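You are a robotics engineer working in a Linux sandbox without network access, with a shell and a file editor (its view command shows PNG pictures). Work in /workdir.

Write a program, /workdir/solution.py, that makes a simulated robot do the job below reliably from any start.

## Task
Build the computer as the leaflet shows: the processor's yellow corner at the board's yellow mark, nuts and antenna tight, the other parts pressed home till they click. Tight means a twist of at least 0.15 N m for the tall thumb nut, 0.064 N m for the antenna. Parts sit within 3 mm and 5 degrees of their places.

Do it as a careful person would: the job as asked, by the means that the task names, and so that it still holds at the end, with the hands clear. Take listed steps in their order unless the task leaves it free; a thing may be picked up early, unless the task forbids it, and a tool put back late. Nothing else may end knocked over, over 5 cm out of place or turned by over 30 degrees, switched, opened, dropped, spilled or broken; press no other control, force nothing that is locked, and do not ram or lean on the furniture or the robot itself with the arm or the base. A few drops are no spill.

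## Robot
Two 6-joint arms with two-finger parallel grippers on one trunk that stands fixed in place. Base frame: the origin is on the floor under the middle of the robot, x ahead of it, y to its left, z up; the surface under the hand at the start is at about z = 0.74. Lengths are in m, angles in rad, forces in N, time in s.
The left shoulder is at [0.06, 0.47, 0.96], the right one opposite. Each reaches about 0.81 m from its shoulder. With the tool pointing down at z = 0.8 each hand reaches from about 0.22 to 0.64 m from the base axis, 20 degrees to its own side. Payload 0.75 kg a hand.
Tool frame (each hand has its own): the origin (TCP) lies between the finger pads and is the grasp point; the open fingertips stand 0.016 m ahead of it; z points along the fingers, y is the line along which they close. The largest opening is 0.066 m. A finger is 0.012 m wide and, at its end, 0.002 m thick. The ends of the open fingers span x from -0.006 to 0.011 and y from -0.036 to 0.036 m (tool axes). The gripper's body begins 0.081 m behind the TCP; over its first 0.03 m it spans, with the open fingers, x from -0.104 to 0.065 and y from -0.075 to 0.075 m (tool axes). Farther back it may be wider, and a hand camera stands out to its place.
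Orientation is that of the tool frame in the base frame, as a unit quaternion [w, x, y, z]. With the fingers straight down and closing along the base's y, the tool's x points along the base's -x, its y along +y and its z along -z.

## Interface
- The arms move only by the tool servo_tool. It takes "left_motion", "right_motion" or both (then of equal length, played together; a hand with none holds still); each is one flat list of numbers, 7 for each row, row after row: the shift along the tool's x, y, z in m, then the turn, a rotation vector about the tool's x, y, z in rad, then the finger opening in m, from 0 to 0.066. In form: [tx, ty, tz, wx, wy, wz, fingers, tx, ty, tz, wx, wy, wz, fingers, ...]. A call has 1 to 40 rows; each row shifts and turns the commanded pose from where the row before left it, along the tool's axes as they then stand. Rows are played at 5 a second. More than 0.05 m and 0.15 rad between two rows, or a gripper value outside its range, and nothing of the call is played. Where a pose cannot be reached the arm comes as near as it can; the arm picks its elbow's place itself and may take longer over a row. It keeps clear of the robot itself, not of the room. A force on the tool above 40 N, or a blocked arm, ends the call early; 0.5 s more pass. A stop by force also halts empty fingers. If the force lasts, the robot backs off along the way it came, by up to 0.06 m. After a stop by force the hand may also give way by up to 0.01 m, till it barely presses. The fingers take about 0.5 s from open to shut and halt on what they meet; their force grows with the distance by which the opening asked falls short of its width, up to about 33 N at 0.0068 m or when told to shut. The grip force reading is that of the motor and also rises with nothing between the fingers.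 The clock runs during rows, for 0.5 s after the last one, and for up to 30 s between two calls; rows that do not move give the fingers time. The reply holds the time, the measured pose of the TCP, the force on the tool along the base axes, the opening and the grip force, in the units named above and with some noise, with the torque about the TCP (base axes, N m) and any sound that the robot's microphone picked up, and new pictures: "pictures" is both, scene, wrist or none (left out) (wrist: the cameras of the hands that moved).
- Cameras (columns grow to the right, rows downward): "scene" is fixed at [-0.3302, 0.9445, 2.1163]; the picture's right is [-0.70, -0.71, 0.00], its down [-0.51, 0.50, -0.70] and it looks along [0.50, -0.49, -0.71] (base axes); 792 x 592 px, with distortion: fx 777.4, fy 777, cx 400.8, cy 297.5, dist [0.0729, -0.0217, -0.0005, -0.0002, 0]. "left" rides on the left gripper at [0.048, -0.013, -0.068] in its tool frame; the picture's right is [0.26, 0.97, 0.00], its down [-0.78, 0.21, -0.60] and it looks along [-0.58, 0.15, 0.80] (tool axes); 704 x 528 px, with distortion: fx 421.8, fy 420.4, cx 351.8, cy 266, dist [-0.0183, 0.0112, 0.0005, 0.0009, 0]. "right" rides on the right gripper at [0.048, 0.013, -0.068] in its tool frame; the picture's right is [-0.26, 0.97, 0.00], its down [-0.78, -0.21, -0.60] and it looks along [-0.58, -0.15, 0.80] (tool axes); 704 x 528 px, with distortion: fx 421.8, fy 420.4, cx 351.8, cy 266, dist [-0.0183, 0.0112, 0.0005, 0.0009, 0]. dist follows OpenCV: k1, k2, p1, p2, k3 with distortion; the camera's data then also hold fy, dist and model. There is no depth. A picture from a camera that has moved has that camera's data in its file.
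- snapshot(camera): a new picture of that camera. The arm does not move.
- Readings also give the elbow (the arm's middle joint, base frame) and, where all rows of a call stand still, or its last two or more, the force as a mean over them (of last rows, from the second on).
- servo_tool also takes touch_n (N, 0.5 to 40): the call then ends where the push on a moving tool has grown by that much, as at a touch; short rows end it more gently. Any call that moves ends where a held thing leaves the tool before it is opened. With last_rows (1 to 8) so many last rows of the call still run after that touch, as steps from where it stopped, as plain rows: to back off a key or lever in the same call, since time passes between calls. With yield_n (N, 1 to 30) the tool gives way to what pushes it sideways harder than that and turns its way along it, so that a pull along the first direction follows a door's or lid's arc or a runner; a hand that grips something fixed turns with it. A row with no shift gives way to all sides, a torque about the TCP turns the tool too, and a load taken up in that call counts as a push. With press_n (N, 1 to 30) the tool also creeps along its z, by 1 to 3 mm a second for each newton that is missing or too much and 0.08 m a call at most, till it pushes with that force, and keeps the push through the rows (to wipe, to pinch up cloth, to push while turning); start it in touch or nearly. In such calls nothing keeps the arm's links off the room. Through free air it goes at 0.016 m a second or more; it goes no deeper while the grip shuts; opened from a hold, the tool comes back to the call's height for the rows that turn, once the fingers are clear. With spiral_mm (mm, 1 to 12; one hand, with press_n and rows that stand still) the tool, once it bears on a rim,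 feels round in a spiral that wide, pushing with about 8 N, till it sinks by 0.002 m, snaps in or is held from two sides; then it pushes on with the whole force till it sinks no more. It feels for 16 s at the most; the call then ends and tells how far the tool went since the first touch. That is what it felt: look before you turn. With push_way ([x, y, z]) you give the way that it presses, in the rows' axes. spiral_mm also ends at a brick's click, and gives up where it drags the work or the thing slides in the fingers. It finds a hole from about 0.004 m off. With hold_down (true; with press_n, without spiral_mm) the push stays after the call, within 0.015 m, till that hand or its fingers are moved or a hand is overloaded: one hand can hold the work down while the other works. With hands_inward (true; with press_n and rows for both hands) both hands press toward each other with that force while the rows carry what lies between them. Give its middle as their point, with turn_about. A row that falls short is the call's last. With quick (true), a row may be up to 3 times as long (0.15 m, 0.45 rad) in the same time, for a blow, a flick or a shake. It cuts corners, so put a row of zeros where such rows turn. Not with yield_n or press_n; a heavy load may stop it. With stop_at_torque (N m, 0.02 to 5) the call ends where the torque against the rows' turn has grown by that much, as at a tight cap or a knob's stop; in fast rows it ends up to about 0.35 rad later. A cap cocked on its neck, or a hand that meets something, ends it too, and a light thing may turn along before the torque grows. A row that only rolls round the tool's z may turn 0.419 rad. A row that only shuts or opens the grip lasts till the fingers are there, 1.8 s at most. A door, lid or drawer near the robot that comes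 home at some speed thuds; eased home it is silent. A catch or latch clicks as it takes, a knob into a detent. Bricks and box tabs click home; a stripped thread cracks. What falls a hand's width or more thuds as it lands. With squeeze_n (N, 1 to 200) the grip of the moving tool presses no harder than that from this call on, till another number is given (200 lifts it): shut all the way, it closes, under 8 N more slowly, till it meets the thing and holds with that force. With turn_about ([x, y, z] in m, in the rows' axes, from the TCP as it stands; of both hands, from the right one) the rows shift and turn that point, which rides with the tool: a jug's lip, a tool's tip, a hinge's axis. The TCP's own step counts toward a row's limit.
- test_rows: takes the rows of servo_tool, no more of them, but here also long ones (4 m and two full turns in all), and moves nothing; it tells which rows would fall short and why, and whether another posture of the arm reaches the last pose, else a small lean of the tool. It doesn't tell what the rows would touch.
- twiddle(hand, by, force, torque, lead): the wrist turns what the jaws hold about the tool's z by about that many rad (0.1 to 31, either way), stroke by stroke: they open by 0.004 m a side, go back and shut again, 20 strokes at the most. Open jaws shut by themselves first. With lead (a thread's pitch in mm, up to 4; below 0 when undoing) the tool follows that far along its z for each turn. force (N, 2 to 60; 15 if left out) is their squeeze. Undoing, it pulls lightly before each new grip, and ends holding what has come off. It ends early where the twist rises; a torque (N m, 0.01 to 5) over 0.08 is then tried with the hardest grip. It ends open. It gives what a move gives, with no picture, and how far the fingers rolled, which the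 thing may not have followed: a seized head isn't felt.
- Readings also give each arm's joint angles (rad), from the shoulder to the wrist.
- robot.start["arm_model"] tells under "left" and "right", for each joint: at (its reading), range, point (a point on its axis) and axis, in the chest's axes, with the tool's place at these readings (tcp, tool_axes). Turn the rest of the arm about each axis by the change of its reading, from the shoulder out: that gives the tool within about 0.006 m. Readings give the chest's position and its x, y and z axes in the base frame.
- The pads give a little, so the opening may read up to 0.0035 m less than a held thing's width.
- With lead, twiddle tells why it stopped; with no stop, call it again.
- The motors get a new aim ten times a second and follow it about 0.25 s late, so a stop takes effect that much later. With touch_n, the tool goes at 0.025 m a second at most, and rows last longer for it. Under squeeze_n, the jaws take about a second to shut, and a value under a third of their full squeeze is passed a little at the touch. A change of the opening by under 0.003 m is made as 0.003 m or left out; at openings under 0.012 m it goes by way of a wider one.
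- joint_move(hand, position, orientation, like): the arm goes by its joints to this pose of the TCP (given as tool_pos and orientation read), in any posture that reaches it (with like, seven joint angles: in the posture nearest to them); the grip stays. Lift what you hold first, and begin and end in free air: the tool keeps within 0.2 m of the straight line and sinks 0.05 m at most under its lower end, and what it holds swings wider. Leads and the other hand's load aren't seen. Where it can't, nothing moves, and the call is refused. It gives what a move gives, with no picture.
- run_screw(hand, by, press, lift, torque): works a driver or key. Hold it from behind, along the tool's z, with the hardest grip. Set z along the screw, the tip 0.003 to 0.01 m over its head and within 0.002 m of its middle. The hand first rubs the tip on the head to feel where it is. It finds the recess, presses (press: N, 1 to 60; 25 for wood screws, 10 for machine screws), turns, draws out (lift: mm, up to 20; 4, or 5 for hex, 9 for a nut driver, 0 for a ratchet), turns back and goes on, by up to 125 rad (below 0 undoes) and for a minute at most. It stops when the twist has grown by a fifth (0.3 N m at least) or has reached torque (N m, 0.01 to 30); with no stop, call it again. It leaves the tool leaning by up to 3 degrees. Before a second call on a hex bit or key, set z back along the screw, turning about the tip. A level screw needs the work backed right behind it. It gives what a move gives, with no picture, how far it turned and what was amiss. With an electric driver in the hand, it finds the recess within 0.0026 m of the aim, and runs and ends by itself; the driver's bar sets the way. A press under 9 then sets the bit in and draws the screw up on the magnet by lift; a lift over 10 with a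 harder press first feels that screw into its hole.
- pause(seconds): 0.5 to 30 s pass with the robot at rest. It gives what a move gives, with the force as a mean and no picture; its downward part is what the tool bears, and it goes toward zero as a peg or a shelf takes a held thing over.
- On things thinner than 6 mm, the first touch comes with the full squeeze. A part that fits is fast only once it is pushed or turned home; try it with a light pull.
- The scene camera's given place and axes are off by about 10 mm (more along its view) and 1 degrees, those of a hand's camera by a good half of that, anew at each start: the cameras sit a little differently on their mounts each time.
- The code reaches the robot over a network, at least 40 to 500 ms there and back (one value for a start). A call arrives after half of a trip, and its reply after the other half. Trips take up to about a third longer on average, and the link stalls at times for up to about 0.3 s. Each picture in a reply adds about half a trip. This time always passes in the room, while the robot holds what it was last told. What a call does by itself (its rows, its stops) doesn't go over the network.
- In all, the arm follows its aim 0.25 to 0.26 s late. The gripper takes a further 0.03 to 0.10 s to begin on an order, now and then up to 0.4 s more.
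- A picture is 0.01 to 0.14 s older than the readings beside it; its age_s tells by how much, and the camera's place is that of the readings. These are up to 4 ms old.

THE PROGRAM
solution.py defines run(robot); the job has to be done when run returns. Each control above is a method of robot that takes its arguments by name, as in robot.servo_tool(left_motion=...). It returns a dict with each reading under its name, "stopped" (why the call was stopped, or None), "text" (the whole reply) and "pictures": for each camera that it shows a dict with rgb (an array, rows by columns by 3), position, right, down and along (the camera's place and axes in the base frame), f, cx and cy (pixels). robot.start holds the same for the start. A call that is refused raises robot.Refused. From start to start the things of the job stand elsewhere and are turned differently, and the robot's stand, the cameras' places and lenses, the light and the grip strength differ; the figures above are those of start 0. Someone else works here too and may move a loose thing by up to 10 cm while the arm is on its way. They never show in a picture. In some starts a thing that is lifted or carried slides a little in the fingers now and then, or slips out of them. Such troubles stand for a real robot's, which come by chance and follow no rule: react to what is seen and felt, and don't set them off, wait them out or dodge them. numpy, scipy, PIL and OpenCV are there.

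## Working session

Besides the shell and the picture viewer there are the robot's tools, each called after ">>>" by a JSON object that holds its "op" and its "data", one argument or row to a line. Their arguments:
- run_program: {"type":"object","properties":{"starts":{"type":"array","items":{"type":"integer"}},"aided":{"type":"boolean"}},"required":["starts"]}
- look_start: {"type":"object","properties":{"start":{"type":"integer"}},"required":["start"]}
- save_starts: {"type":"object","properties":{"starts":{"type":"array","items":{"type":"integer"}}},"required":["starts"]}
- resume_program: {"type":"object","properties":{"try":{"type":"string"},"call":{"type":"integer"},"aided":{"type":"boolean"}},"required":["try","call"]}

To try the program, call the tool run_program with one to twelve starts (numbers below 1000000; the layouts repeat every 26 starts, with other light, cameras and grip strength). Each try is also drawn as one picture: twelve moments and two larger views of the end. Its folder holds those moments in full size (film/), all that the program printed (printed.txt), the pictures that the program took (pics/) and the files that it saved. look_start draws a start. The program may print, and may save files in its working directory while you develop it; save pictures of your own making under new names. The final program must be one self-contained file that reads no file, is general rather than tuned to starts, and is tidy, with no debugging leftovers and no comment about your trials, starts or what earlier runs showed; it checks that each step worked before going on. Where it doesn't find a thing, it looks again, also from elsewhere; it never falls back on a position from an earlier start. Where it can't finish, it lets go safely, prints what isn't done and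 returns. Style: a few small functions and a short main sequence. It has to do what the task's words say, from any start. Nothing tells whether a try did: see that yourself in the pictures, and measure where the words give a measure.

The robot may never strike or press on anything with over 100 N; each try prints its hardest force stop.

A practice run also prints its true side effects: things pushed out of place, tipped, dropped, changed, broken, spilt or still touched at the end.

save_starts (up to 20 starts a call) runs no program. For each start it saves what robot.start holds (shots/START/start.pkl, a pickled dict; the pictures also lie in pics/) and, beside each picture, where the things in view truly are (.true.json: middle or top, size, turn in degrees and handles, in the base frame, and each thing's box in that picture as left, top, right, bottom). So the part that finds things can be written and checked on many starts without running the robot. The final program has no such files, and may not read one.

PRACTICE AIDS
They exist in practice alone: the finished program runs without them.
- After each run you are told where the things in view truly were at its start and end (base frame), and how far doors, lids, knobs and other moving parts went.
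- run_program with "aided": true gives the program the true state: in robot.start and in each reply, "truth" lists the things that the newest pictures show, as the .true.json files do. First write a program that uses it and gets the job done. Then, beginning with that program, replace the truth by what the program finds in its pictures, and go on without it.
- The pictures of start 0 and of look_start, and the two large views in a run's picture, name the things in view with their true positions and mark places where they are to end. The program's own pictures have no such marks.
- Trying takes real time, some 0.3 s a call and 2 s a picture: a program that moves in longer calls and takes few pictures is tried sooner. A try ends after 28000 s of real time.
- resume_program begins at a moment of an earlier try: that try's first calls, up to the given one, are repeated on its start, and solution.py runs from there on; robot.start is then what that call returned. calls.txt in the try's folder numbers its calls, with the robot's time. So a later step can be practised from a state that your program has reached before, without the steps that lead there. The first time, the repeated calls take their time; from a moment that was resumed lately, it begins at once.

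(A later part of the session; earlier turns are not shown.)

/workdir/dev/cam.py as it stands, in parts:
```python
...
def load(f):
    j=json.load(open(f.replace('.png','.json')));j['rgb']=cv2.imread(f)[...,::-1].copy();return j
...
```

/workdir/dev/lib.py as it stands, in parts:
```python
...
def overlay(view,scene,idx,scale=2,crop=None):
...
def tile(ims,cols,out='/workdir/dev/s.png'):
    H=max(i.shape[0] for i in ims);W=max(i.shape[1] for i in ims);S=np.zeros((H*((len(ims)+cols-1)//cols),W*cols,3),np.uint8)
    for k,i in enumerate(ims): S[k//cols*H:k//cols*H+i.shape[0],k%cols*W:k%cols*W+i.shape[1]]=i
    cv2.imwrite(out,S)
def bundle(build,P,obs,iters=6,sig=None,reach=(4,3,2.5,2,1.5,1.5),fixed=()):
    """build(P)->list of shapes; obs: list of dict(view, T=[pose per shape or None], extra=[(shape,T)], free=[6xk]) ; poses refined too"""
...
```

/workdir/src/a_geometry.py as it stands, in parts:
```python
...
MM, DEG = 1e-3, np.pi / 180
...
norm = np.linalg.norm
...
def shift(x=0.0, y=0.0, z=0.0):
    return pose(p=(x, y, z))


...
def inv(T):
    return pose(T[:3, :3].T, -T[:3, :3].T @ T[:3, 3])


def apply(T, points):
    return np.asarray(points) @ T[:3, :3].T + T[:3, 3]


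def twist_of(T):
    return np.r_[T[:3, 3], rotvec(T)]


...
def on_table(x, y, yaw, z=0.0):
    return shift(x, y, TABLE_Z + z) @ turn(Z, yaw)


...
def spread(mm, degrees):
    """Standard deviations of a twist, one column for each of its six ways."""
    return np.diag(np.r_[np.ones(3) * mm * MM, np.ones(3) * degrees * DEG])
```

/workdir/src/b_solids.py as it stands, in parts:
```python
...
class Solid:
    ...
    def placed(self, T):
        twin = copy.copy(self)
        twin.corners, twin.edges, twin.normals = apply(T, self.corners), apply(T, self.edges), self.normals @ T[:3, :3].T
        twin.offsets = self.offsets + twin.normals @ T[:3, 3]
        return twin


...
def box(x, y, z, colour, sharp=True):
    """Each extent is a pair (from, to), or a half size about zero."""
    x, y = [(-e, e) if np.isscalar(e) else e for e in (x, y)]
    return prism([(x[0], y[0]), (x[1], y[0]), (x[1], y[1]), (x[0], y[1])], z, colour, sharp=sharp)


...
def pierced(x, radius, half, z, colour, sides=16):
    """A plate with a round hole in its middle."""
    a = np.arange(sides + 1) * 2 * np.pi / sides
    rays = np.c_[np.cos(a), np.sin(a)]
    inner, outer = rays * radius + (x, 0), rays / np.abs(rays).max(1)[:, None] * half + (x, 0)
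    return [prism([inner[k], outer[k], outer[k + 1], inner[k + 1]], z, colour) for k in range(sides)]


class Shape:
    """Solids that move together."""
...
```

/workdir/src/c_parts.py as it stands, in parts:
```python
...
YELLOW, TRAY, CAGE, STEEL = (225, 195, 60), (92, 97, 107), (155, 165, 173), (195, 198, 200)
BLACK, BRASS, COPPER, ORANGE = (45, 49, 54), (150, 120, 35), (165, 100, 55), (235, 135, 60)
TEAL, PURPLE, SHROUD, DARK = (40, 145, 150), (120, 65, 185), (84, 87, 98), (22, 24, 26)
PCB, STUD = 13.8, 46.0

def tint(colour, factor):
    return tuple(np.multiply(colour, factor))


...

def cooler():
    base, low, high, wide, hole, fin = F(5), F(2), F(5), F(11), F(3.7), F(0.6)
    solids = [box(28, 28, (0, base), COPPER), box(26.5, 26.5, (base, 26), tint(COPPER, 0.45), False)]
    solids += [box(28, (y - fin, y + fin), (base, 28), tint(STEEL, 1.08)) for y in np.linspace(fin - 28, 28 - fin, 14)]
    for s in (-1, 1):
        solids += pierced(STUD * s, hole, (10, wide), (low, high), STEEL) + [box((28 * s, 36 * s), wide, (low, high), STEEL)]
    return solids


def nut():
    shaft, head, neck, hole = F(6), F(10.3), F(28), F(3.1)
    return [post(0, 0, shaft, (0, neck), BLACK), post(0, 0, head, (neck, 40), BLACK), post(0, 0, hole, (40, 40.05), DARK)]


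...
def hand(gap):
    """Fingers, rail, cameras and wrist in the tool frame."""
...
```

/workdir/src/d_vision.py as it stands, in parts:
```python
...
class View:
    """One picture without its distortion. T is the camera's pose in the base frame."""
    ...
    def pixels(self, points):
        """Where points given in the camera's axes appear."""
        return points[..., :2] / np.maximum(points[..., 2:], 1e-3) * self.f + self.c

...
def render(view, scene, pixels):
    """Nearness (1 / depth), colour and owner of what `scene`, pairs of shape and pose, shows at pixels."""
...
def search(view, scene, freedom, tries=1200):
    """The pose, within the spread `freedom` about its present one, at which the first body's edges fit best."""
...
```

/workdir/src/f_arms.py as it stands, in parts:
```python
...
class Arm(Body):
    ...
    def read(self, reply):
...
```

View /workdir/start0/pics/000_scene.png

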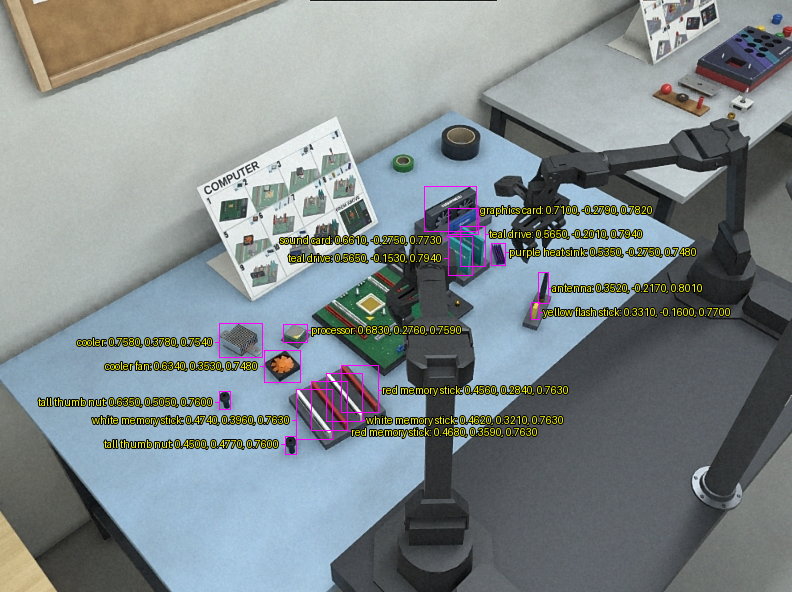

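```bash
cd /workdir && cat > dev/t.py <<'E'
exec(open('/workdir/dev/lib.py').read())
data,truth=pickle.load(open('runs/009_start3/data.pkl','rb'))
for i,d in enumerate(data): print(i,d['name'],d['side'],d['T'][:3,3])
for t in truth: print(t)
ims=[cv2.resize(d['pic']['rgb'][...,::-1],None,fx=.5,fy=.5,interpolation=cv2.INTER_AREA) for d in data if d['name']!='board']
print(len(ims))
tile(ims,5)
E
python3 dev/t.py; ls pics shots/0 shots/0/pics
```

```text
0 board left [ 0.303 -0.067  0.986]
1 board left [0.648 0.191 1.   ]
2 board left [0.403 0.154 0.92 ]
3 board left [0.606 0.16  0.873]
4 board left [ 0.365 -0.025  0.866]
5 cooler left [0.694 0.412 0.834]
6 cooler left [0.685 0.192 0.868]
7 cooler left [0.626 0.321 0.831]
8 cooler left [0.719 0.332 0.899]
9 cooler fan left [0.712 0.443 0.875]
10 cooler fan left [0.712 0.425 0.87 ]
11 cooler fan left [0.694 0.442 0.874]
12 cooler fan left [0.712 0.441 0.877]
13 tall thumb nut left [0.567 0.383 0.85 ]
14 memory left [0.518 0.451 0.88 ]
15 memory left [0.305 0.084 0.903]
16 memory left [0.262 0.354 0.965]
17 memory left [0.499 0.213 1.006]
18 board left [0.513 0.202 0.968]
19 board left [ 0.398 -0.072  0.962]
20 board right [ 0.386 -0.024  1.055]
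21 board right [ 0.62  -0.14   1.001]
22 board right [ 0.486 -0.071  0.954]
23 board right [0.37  0.07  0.881]
24 board right [ 0.342 -0.114  0.884]
25 drive right [ 0.538 -0.32   0.976]
26 drive right [ 0.406 -0.096  0.895]
27 drive right [ 0.354 -0.285  0.936]
28 drive right [ 0.448 -0.416  0.892]
29 flash antenna right [ 0.464 -0.128  0.935]
30 flash antenna right [ 0.165 -0.209  0.91 ]
31 flash antenna right [ 0.373 -0.332  0.909]
32 flash antenna right [0.284 0.001 0.913]
33 card right [ 0.651 -0.257  1.036]
34 card right [ 0.485 -0.419  0.916]
35 card right [ 0.53  -0.09   0.919]
36 card right [ 0.688 -0.475  0.911]
37 board right [0.477 0.036 1.009]
38 board right [ 0.597 -0.093  0.963]
{'name': 'processor', 'centre': [0.555, 0.218, 0.759], 'size': [0.04, 0.04, 0.006], 'yaw': -108.0, 'tilt': 0, 'foot_top_z': [0.756, 0.762]}
{'name': 'cooler', 'centre': [0.77, 0.279, 0.754], 'size': [0.056, 0.112, 0.028], 'yaw': -56.0, 'tilt': 0, 'foot_top_z': [0.74, 0.768]}
{'name': 'tall thumb nut', 'centre': [0.589, 0.304, 0.76], 'size': [0.021, 0.021, 0.04], 'yaw': -99.0, 'tilt': 0, 'foot_top_z': [0.74, 0.78]}
{'name': 'tall thumb nut', 'centre': [0.542, 0.294, 0.76], 'size': [0.021, 0.021, 0.04], 'yaw': -79.0, 'tilt': 0, 'foot_top_z': [0.74, 0.78]}
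{'name': 'cooler fan', 'centre': [0.704, 0.435, 0.748], 'size': [0.056, 0.056, 0.016], 'yaw': -96.0, 'tilt': 0, 'foot_top_z': [0.74, 0.756]}
{'name': 'red memory stick', 'centre': [0.408, 0.284, 0.763], 'size': [0.007, 0.133, 0.036], 'yaw': -80.0, 'tilt': 0, 'foot_top_z': [0.745, 0.781]}
{'name': 'white memory stick', 'centre': [0.401, 0.322, 0.763], 'size': [0.007, 0.133, 0.036], 'yaw': -80.0, 'tilt': 0, 'foot_top_z': [0.745, 0.781]}
{'name': 'white memory stick', 'centre': [0.415, 0.247, 0.763], 'size': [0.007, 0.133, 0.036], 'yaw': -80.0, 'tilt': 0, 'foot_top_z': [0.745, 0.781]}
{'name': 'red memory stick', 'centre': [0.421, 0.209, 0.763], 'size': [0.007, 0.133, 0.036], 'yaw': -80.0, 'tilt': 0, 'foot_top_z': [0.745, 0.781]}
{'name': 'graphics card', 'centre': [0.658, -0.27, 0.782], 'size': [0.16, 0.027, 0.075], 'yaw': -77.0, 'tilt': 0, 'foot_top_z': [0.745, 0.82]}
{'name': 'sound card', 'centre': [0.61, -0.281, 0.773], 'size': [0.1, 0.008, 0.056], 'yaw': -77.0, 'tilt': 0, 'foot_top_z': [0.745, 0.801]}
{'name': 'teal drive', 'centre': [0.497, -0.225, 0.794], 'size': [0.008, 0.07, 0.1], 'yaw': -96.0, 'tilt': 0, 'foot_top_z': [0.744, 0.844]}
{'name': 'teal drive', 'centre': [0.492, -0.272, 0.794], 'size': [0.008, 0.07, 0.1], 'yaw': -96.0, 'tilt': 0, 'foot_top_z': [0.744, 0.844]}
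{'name': 'purple heat sink', 'centre': [0.511, -0.366, 0.748], 'size': [0.022, 0.062, 0.016], 'yaw': -80.0, 'tilt': 0, 'foot_top_z': [0.74, 0.756]}
{'name': 'yellow flash stick', 'centre': [0.315, -0.142, 0.77], 'size': [0.019, 0.009, 0.052], 'yaw': -65.0, 'tilt': 0, 'foot_top_z': [0.744, 0.796]}
{'name': 'antenna', 'centre': [0.34, -0.196, 0.801], 'size': [0.015, 0.015, 0.093], 'yaw': -65.0, 'tilt': 0, 'foot_top_z': [0.755, 0.848]}
25
pics:

shots/0:
pics
start.pkl

shots/0/pics:
000_left.json
000_left.png
000_left.true.json
000_right.json
000_right.png
000_right.true.json
000_scene.json
000_scene.png
000_scene.true.json
```

View /workdir/dev/s.png

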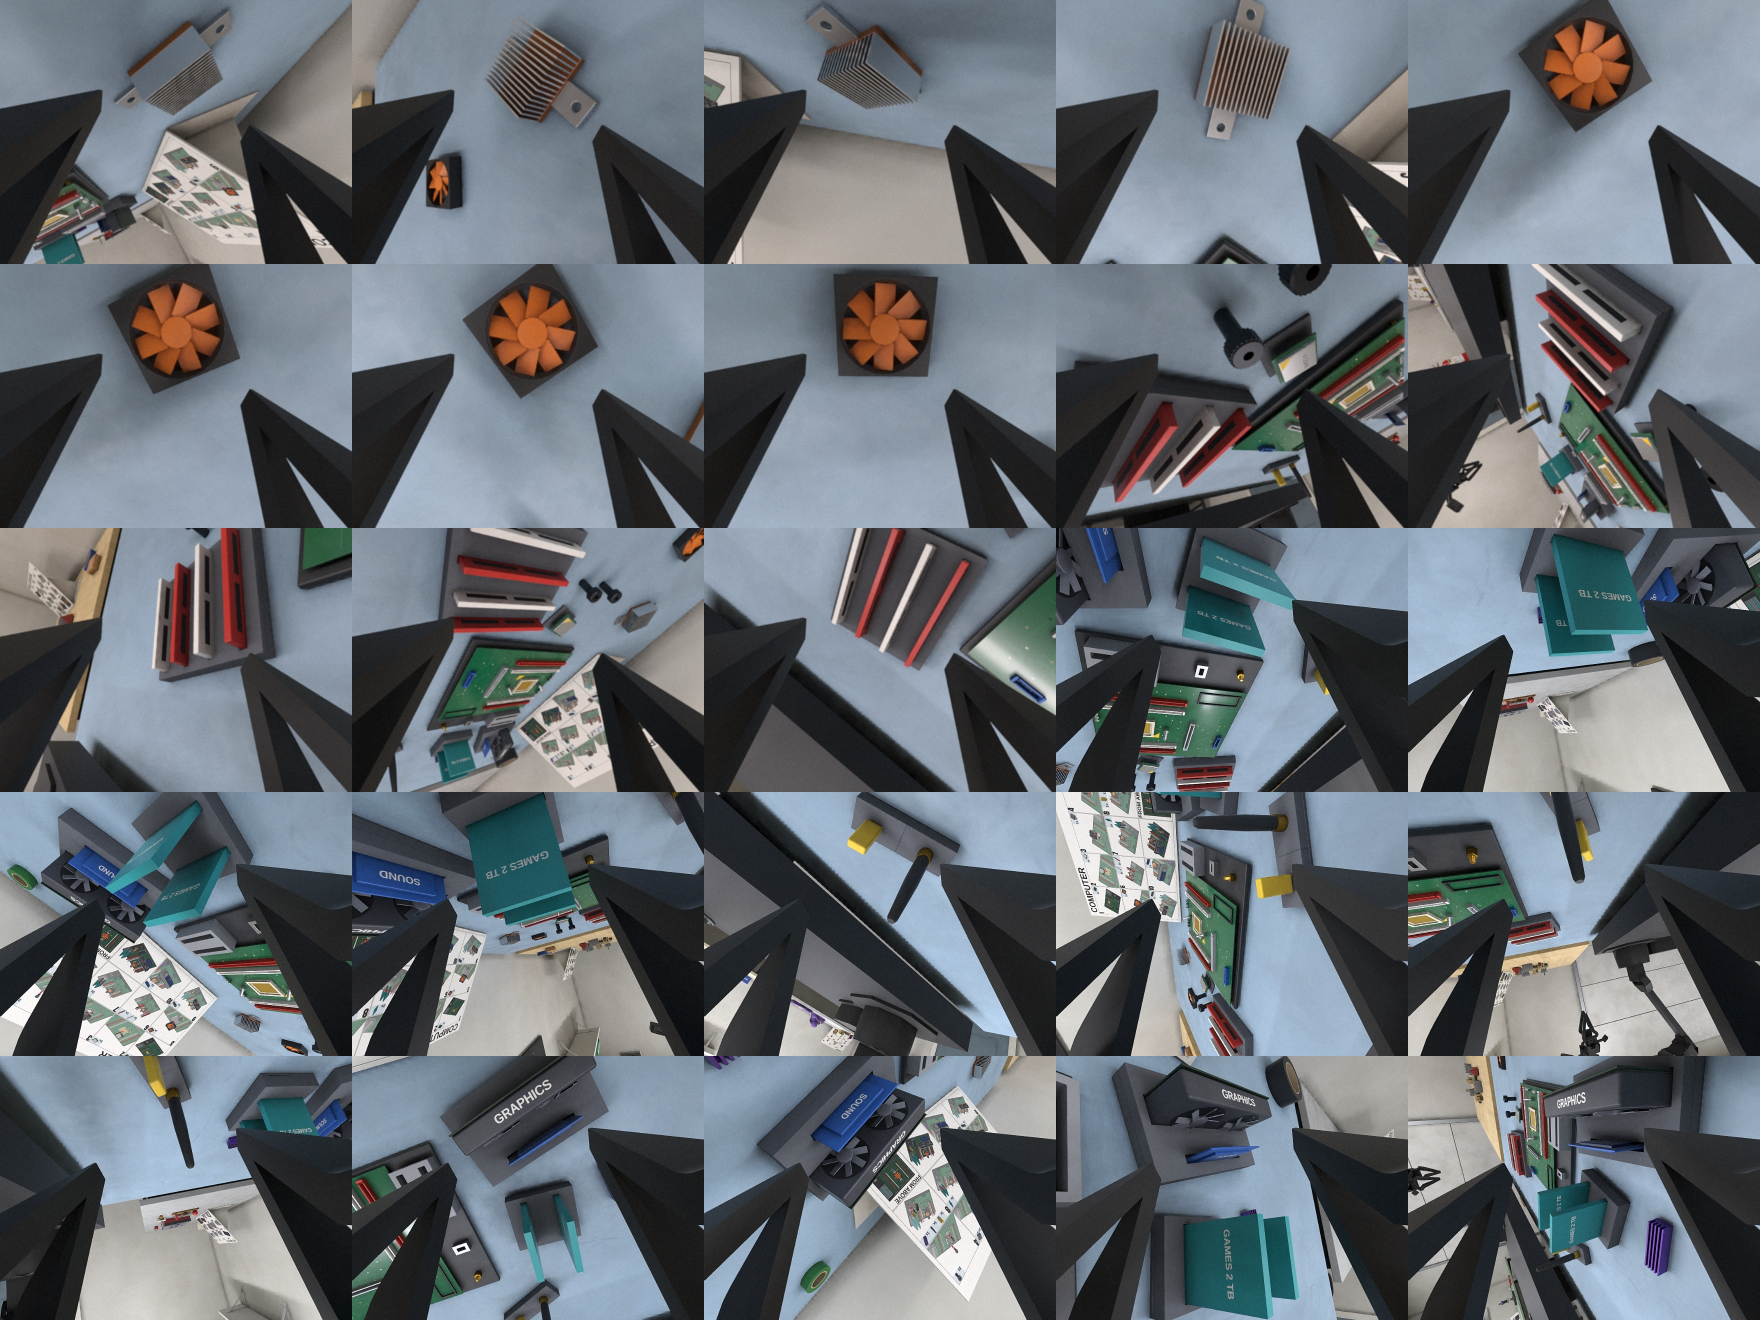

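```bash
cd /workdir && cat > dev/mpart.py <<'E'
import sys
exec(open('/workdir/dev/lib.py').read())
import inspect
PAR={};CNT={}
def F(x):
    fr=sys._getframe(1)
    while fr.f_code.co_name.startswith('<'): fr=fr.f_back
    k=f'{fr.f_code.co_name}.{fr.f_lineno%100}.{fr.f_lasti}={x}'
    return PAR.setdefault(k,x)
def at(s,x=0,y=0,z=0): return [k.placed(shift(x*MM,y*MM,z*MM)) for k in s]
def tpose(truth,*words):
    ts=[t for t in truth if any(w in t['name'] if len(w)>6 or w!='cooler' else t['name']=='cooler' for w in words)]
    return on_table(*np.mean([t['centre'] for t in ts],0)[:2],(ts[0]['yaw']+90)*DEG)
def fitgroup(builder,views,T0,iters=8,free=spread(1.5,.5),first=spread(np.array([6,6,2]),np.array([.7,.7,2])),sig=3,show=2,cols=2,crop=True):
    def build(P):
        PAR.update(P);return [Shape(builder())]
    build({});P=dict(PAR);sh=build(P)[0];obs=[]
    for v in views:
        t0=getattr(v,'T0',T0)
        T=search(v,[(sh,t0)]+v.extra,first)
        obs.append(dict(view=v,T=[T],extra=v.extra,free=lambda o:[free]))
    bundle(build,P,obs,iters,{k:sig for k in P},reach=(8,6,5,4,3,2.5,2,1.5))
    sh=build(P)[0];ims=[]
    for o in obs:
        v=o['view'];print((twist_of(inv(getattr(v,'T0',T0))@o['T'][0])/np.repeat([MM,DEG],3)).round(1))
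        px=v.pixels(apply(inv(v.T)@o['T'][0],sh.corners));lo=np.clip(px.min(0)-25,0,v.size);hi=np.clip(px.max(0)+25,0,v.size)
        s=min(3,800/(hi-lo).max())
        ims.append(overlay(v,[(sh,o['T'][0])]+v.extra,[0],s,(*lo,*hi)))
    tile(ims,cols)
    # colours
    acc={}
    for o in obs:
        v=o['view'];g=np.stack(np.meshgrid(*[np.arange(2,n-2,2.) for n in v.size]),-1).reshape(-1,2)
        keys=sorted({tuple(s.colour) for s in sh.solids})
        near,col,own=render(v,[(sh,o['T'][0])]+v.extra,g)
        for k in keys:
            f=col.sum(1)/sum(k);m=(own==0)&(norm(col/f[:,None]-k,axis=1)<.01)&(f<=1.001)&(f>.5)
            if m.sum()>10: acc.setdefault(k,[]).append(np.median(v.rgb[np.int32(g[m,1]),np.int32(g[m,0])]/f[m,None],0))
    for k,a in acc.items(): print(np.int32(k),'seen',np.median(a,0).round(),np.round(np.array(a).sum(1)/3))
    return obs
def load(run,ids):
    data,truth=pickle.load(open(f'/workdir/runs/{run}/data.pkl','rb'));out=[]
    for i in ids:
        d=data[i];v=View(d['pic'],d['T'],d['gain']);v.extra=[(Shape(hand(d['gap'])),d['tool'])];out.append(v)
    return out,truth
E
cat > dev/t.py <<'E'
exec(open('/workdir/dev/mpart.py').read())
vs,truth=load('009_start3',[5,6,7,8])
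fitgroup(cooler,vs,tpose(truth,'cooler'),sig=1.5)
E
time python3 dev/t.py
```

```text
q [0.66, 0.16, 0.69, 0.21]
cooler.13.14=5=5.49 cooler.13.34=2=0.64(±0.2) cooler.13.54=5=4.11 cooler.13.74=11=11.57 cooler.13.94=3.7=3.45 cooler.13.114=0.6=0.96
[-0.6 -3.4 -9.2  1.   0.  -0.1]
[ 4.9 -0.6 -3.8  0.7  1.   1.2]
[ 1.7 -4.  -9.6  0.7 -0.3  0.5]
[-1.4 -0.1 -5.4 -1.7  0.7 -0.1]
[165 100  55] seen [116.  80.  61.] [ 81.  86.  83. 117.]
[195 198 200] seen [132. 147. 154.] [162. 128. 127. 164.]
[210 213 216] seen [138. 144. 149.] [148. 139. 134. 157.]
[74 45 24] seen [96. 84. 83.] [99. 76.]
real	0m2.139s
user	0m2.597s
sys	0m0.139s
```

View /workdir/dev/s.png

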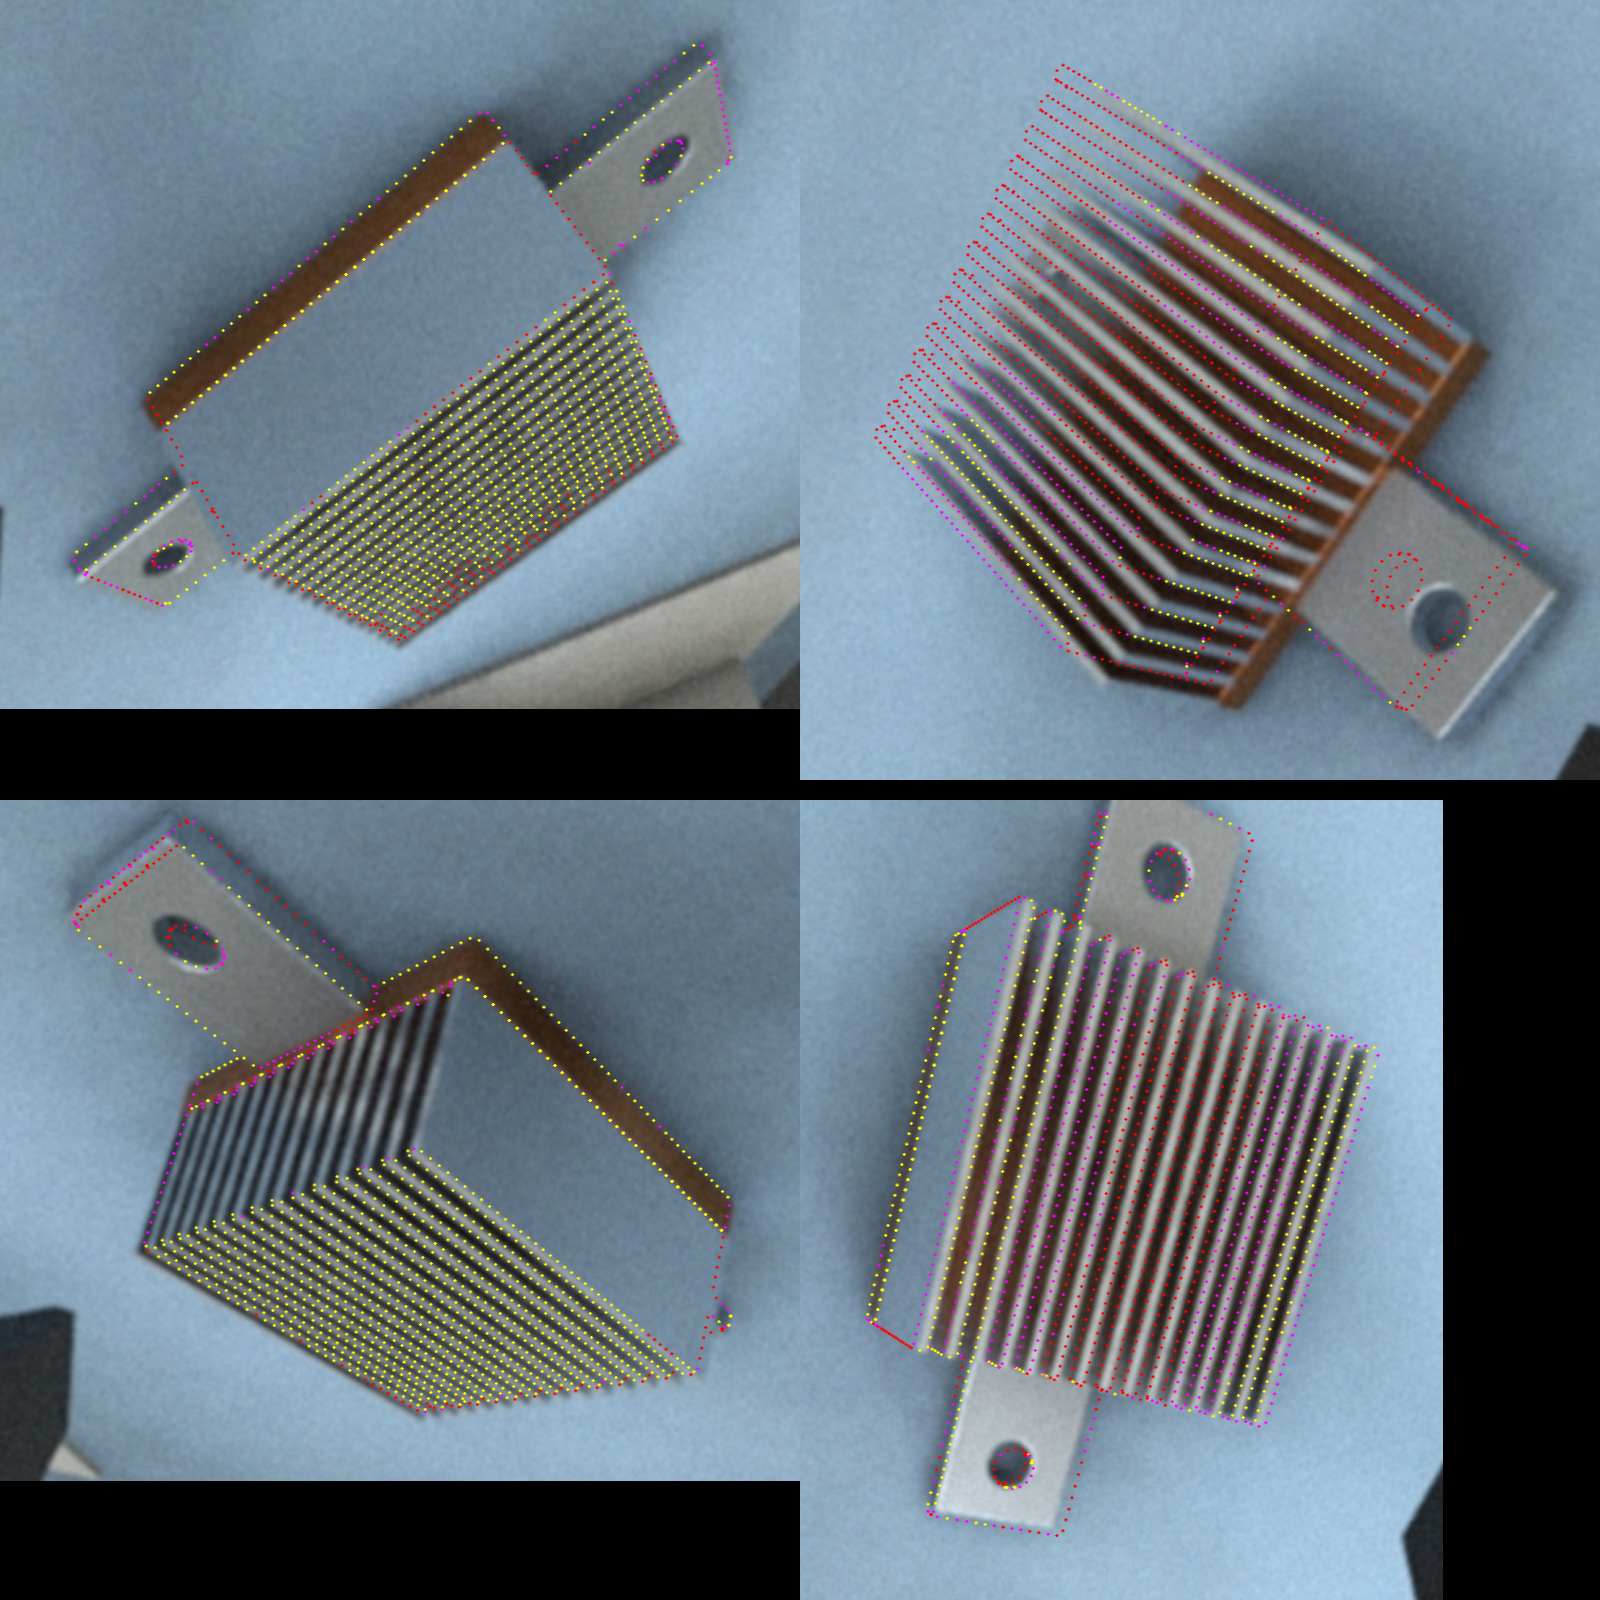

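```bash
cd /workdir && python3 - <<'E'
import re
s=open('src/c_parts.py').read()
a=s.index('def cooler():');b=s.index('def nut():')
s=s[:a]+'''def cooler():
    base, low, high, wide, hole, fin, span, long = F(5.5), F(0.5), F(4), F(11.2), F(3.9), F(0.7), F(27.2), F(28)
    solids = [box(F(28), F(28), (0, base), COPPER), box(26.5, 26, (base, base + 0.5), tint(COPPER, 0.5), False)]
    solids += [box(long, (y - fin, y + fin), (base, F(28)), STEEL, abs(y) > 22) for y in np.linspace(-span, span, NF)]
    for s in (-1, 1):
        solids += pierced(F(46) * s, hole, (F(10), wide), (low, high), tint(STEEL, 0.9)) + [box((28 * s, 36 * s), wide, (low, high), tint(STEEL, 0.9))]
    return solids


'''+s[b:]
s=s.replace("(150, 120, 35), (165, 100, 55)","(150, 120, 35), (135, 80, 48)")
open('src/c_parts.py','w').write(s)
E
cat > dev/t.py <<'E'
exec(open('/workdir/dev/mpart.py').read())
vs,truth=load('009_start3',[5,6,7,8])
T=tpose(truth,'cooler')
for v,d in zip(vs,[(0,-3,-9),(-4,-3,-9),(1.7,-4,-9.6),(-1.4,-1,-7)]): v.T0=T@shift(*np.array(d)*MM)
for NF in (14,15):
  PAR.clear();fitgroup(cooler,vs,T,sig=1,first=spread(3,.7))
E
time python3 dev/t.py
```

```text
q [0.48, 0.32, 0.53, 0.4]
cooler.13.14=5.5=5.35 cooler.13.34=0.5=-1.77(±0.2) cooler.13.54=4=2.96 cooler.13.74=11.2=11.30 cooler.13.94=3.9=3.96 cooler.13.114=0.7=0.82 cooler.13.134=27.2=27.79 cooler.13.154=28=28.34 cooler.14.198=28=28.36 cooler.14.218=28=28.57 cooler.15.434=28=27.91 cooler.17.542=46=46.87(±0.2) cooler.17.570=10=9.99
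[-1.1  0.   1.3 -0.1 -0.1  0.1]
[4.1 2.6 2.2 0.2 0.3 0.3]
[-0.9  0.8  2.  -0.3 -0.1  0.2]
[ 0.5 -0.3 -1.6 -0.4  0.   0.2]
[135  80  48] seen [114.  83.  63.] [ 82.  87.  84. 116.]
[175 178 180] seen [132. 146. 152.] [159. 129. 135. 153.]
[195 198 200] seen [144. 153. 156.] [162. 141. 143. 158.]
[67 40 24] seen [86. 53. 32.] [57.]
q [0.47, 0.47, 0.53, 0.54]
cooler.13.14=5.5=5.32 cooler.13.34=0.5=-1.63(±0.2) cooler.13.54=4=3.06 cooler.13.74=11.2=11.28 cooler.13.94=3.9=3.99 cooler.13.114=0.7=0.79 cooler.13.134=27.2=27.73 cooler.13.154=28=28.32 cooler.14.198=28=28.36 cooler.14.218=28=28.49 cooler.15.434=28=27.97 cooler.17.542=46=46.83(±0.2) cooler.17.570=10=9.96
[-1.1  0.3  1.4 -0.  -0.1  0.1]
[ 4.7  2.7  1.7  0.2 -0.2  0.1]
[-1.   0.9  2.  -0.1 -0.2  0.2]
[ 0.5 -0.2 -1.6 -0.1  0.1  0.2]
[135  80  48] seen [114.  82.  60.] [ 82.  85.  84. 116.]
[175 178 180] seen [121. 128. 130.] [156. 119. 128. 124.]
[195 198 200] seen [141. 147. 148.] [155. 140. 139. 150.]
[67 40 24] seen [86. 54. 34.] [58.]
real	0m4.284s
user	0m4.905s
sys	0m0.177s
```

View /workdir/dev/s.png

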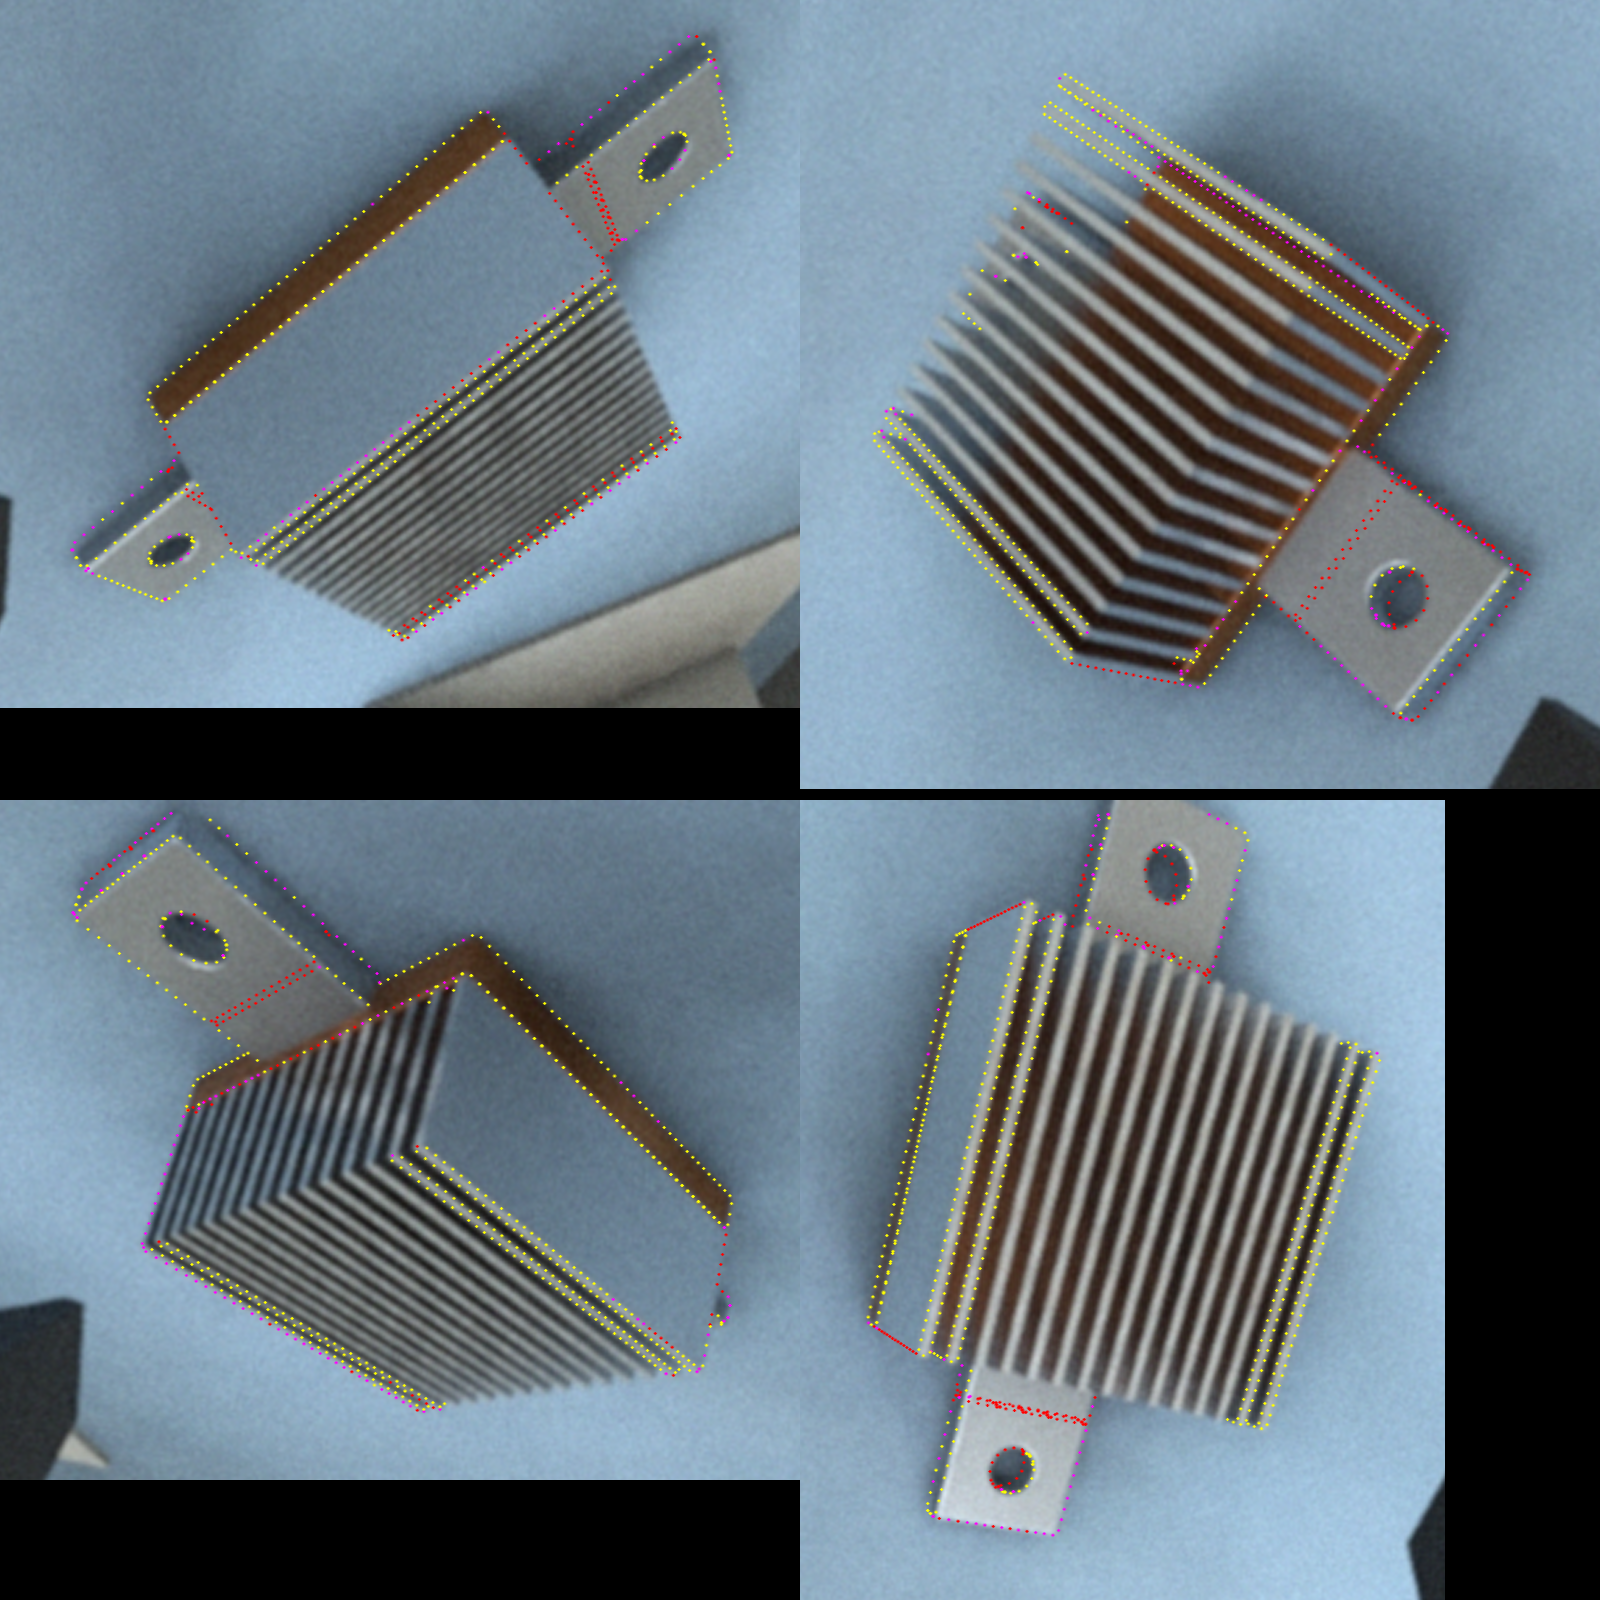

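```bash
cd /workdir && python3 - <<'E'
s=open('src/c_parts.py').read()
a=s.index('def cooler():');b=s.index('def nut():')
s=s[:a]+'''def cooler():
    solids = [box(28, 28, (0, 5.2), COPPER), box(26, 26, (5.2, 5.7), tint(COPPER, 0.5), False)]
    solids += [box(28, (y - 0.75, y + 0.75), (5.2, 28), ALLOY, abs(y) > 22) for y in np.linspace(-27.25, 27.25, 15)]
    for s in (-1, 1):
        solids += pierced(STUD * s, 3.9, (10, 11), (0, 3), ALLOY) + [box((28 * s, 36 * s), 11, (0, 3), ALLOY)]
    return solids


'''+s[b:]
s=s.replace("(135, 80, 48)","(120, 72, 45)").replace("PCB, STUD = ","ALLOY = (160, 163, 163)\nPCB, STUD = ")
open('src/c_parts.py','w').write(s)
E
cat > dev/t.py <<'E'
exec(open('/workdir/dev/mpart.py').read())
vs,truth=load('009_start3',[9,12,6,16])
fitgroup(fan,vs,tpose(truth,'cooler fan'),sig=1,first=spread(6,1));a=cv2.imread('dev/s.png')
PAR.clear()
vs,truth=load('009_start3',[13,16,2])
fitgroup(nut,vs,on_table(.589,.304,0),sig=2,first=spread(4,.5),cols=3);b=cv2.imread('dev/s.png')
tile([a,b],1)
E
time python3 dev/t.py
```

```text
q [0.46, 0.49, 0.49, 0.41]
fan.27.26=26.5=26.69
[-1.4 -1.2 -7.3 -0.5 -0.3  0. ]
[-0.9 -0.7 -7.  -0.2 -0.1 -0.1]
[-0.3  2.1 -7.4  0.3  0.4 -0.2]
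[ 4.3 -3.4 -5.  -0.1  0.2  0.2]
[45 49 54] seen [58. 59. 62.] [65. 57. 54. 63.]
[235 135  60] seen [185. 106.  52.] [111. 100. 117. 128.]
q [0.45, 0.85]
nut.22.14=6=5.74(±0.2) nut.22.34=10.3=10.52 nut.22.54=28=30.34(±0.3) nut.22.74=3.1=2.51
[ 0.4  2.1 -5.2  1.9 -0.9  0.4]
[ 2.7 -3.7 -4.4 -0.1 -1.8 -0. ]
[0. 0. 0. 0. 0. 0.]
[22 24 26] seen [1. 1. 1.] [1.]
[45 49 54] seen [41. 47. 55.] [42. 54.]
real	0m1.533s
user	0m2.119s
sys	0m0.154s
```

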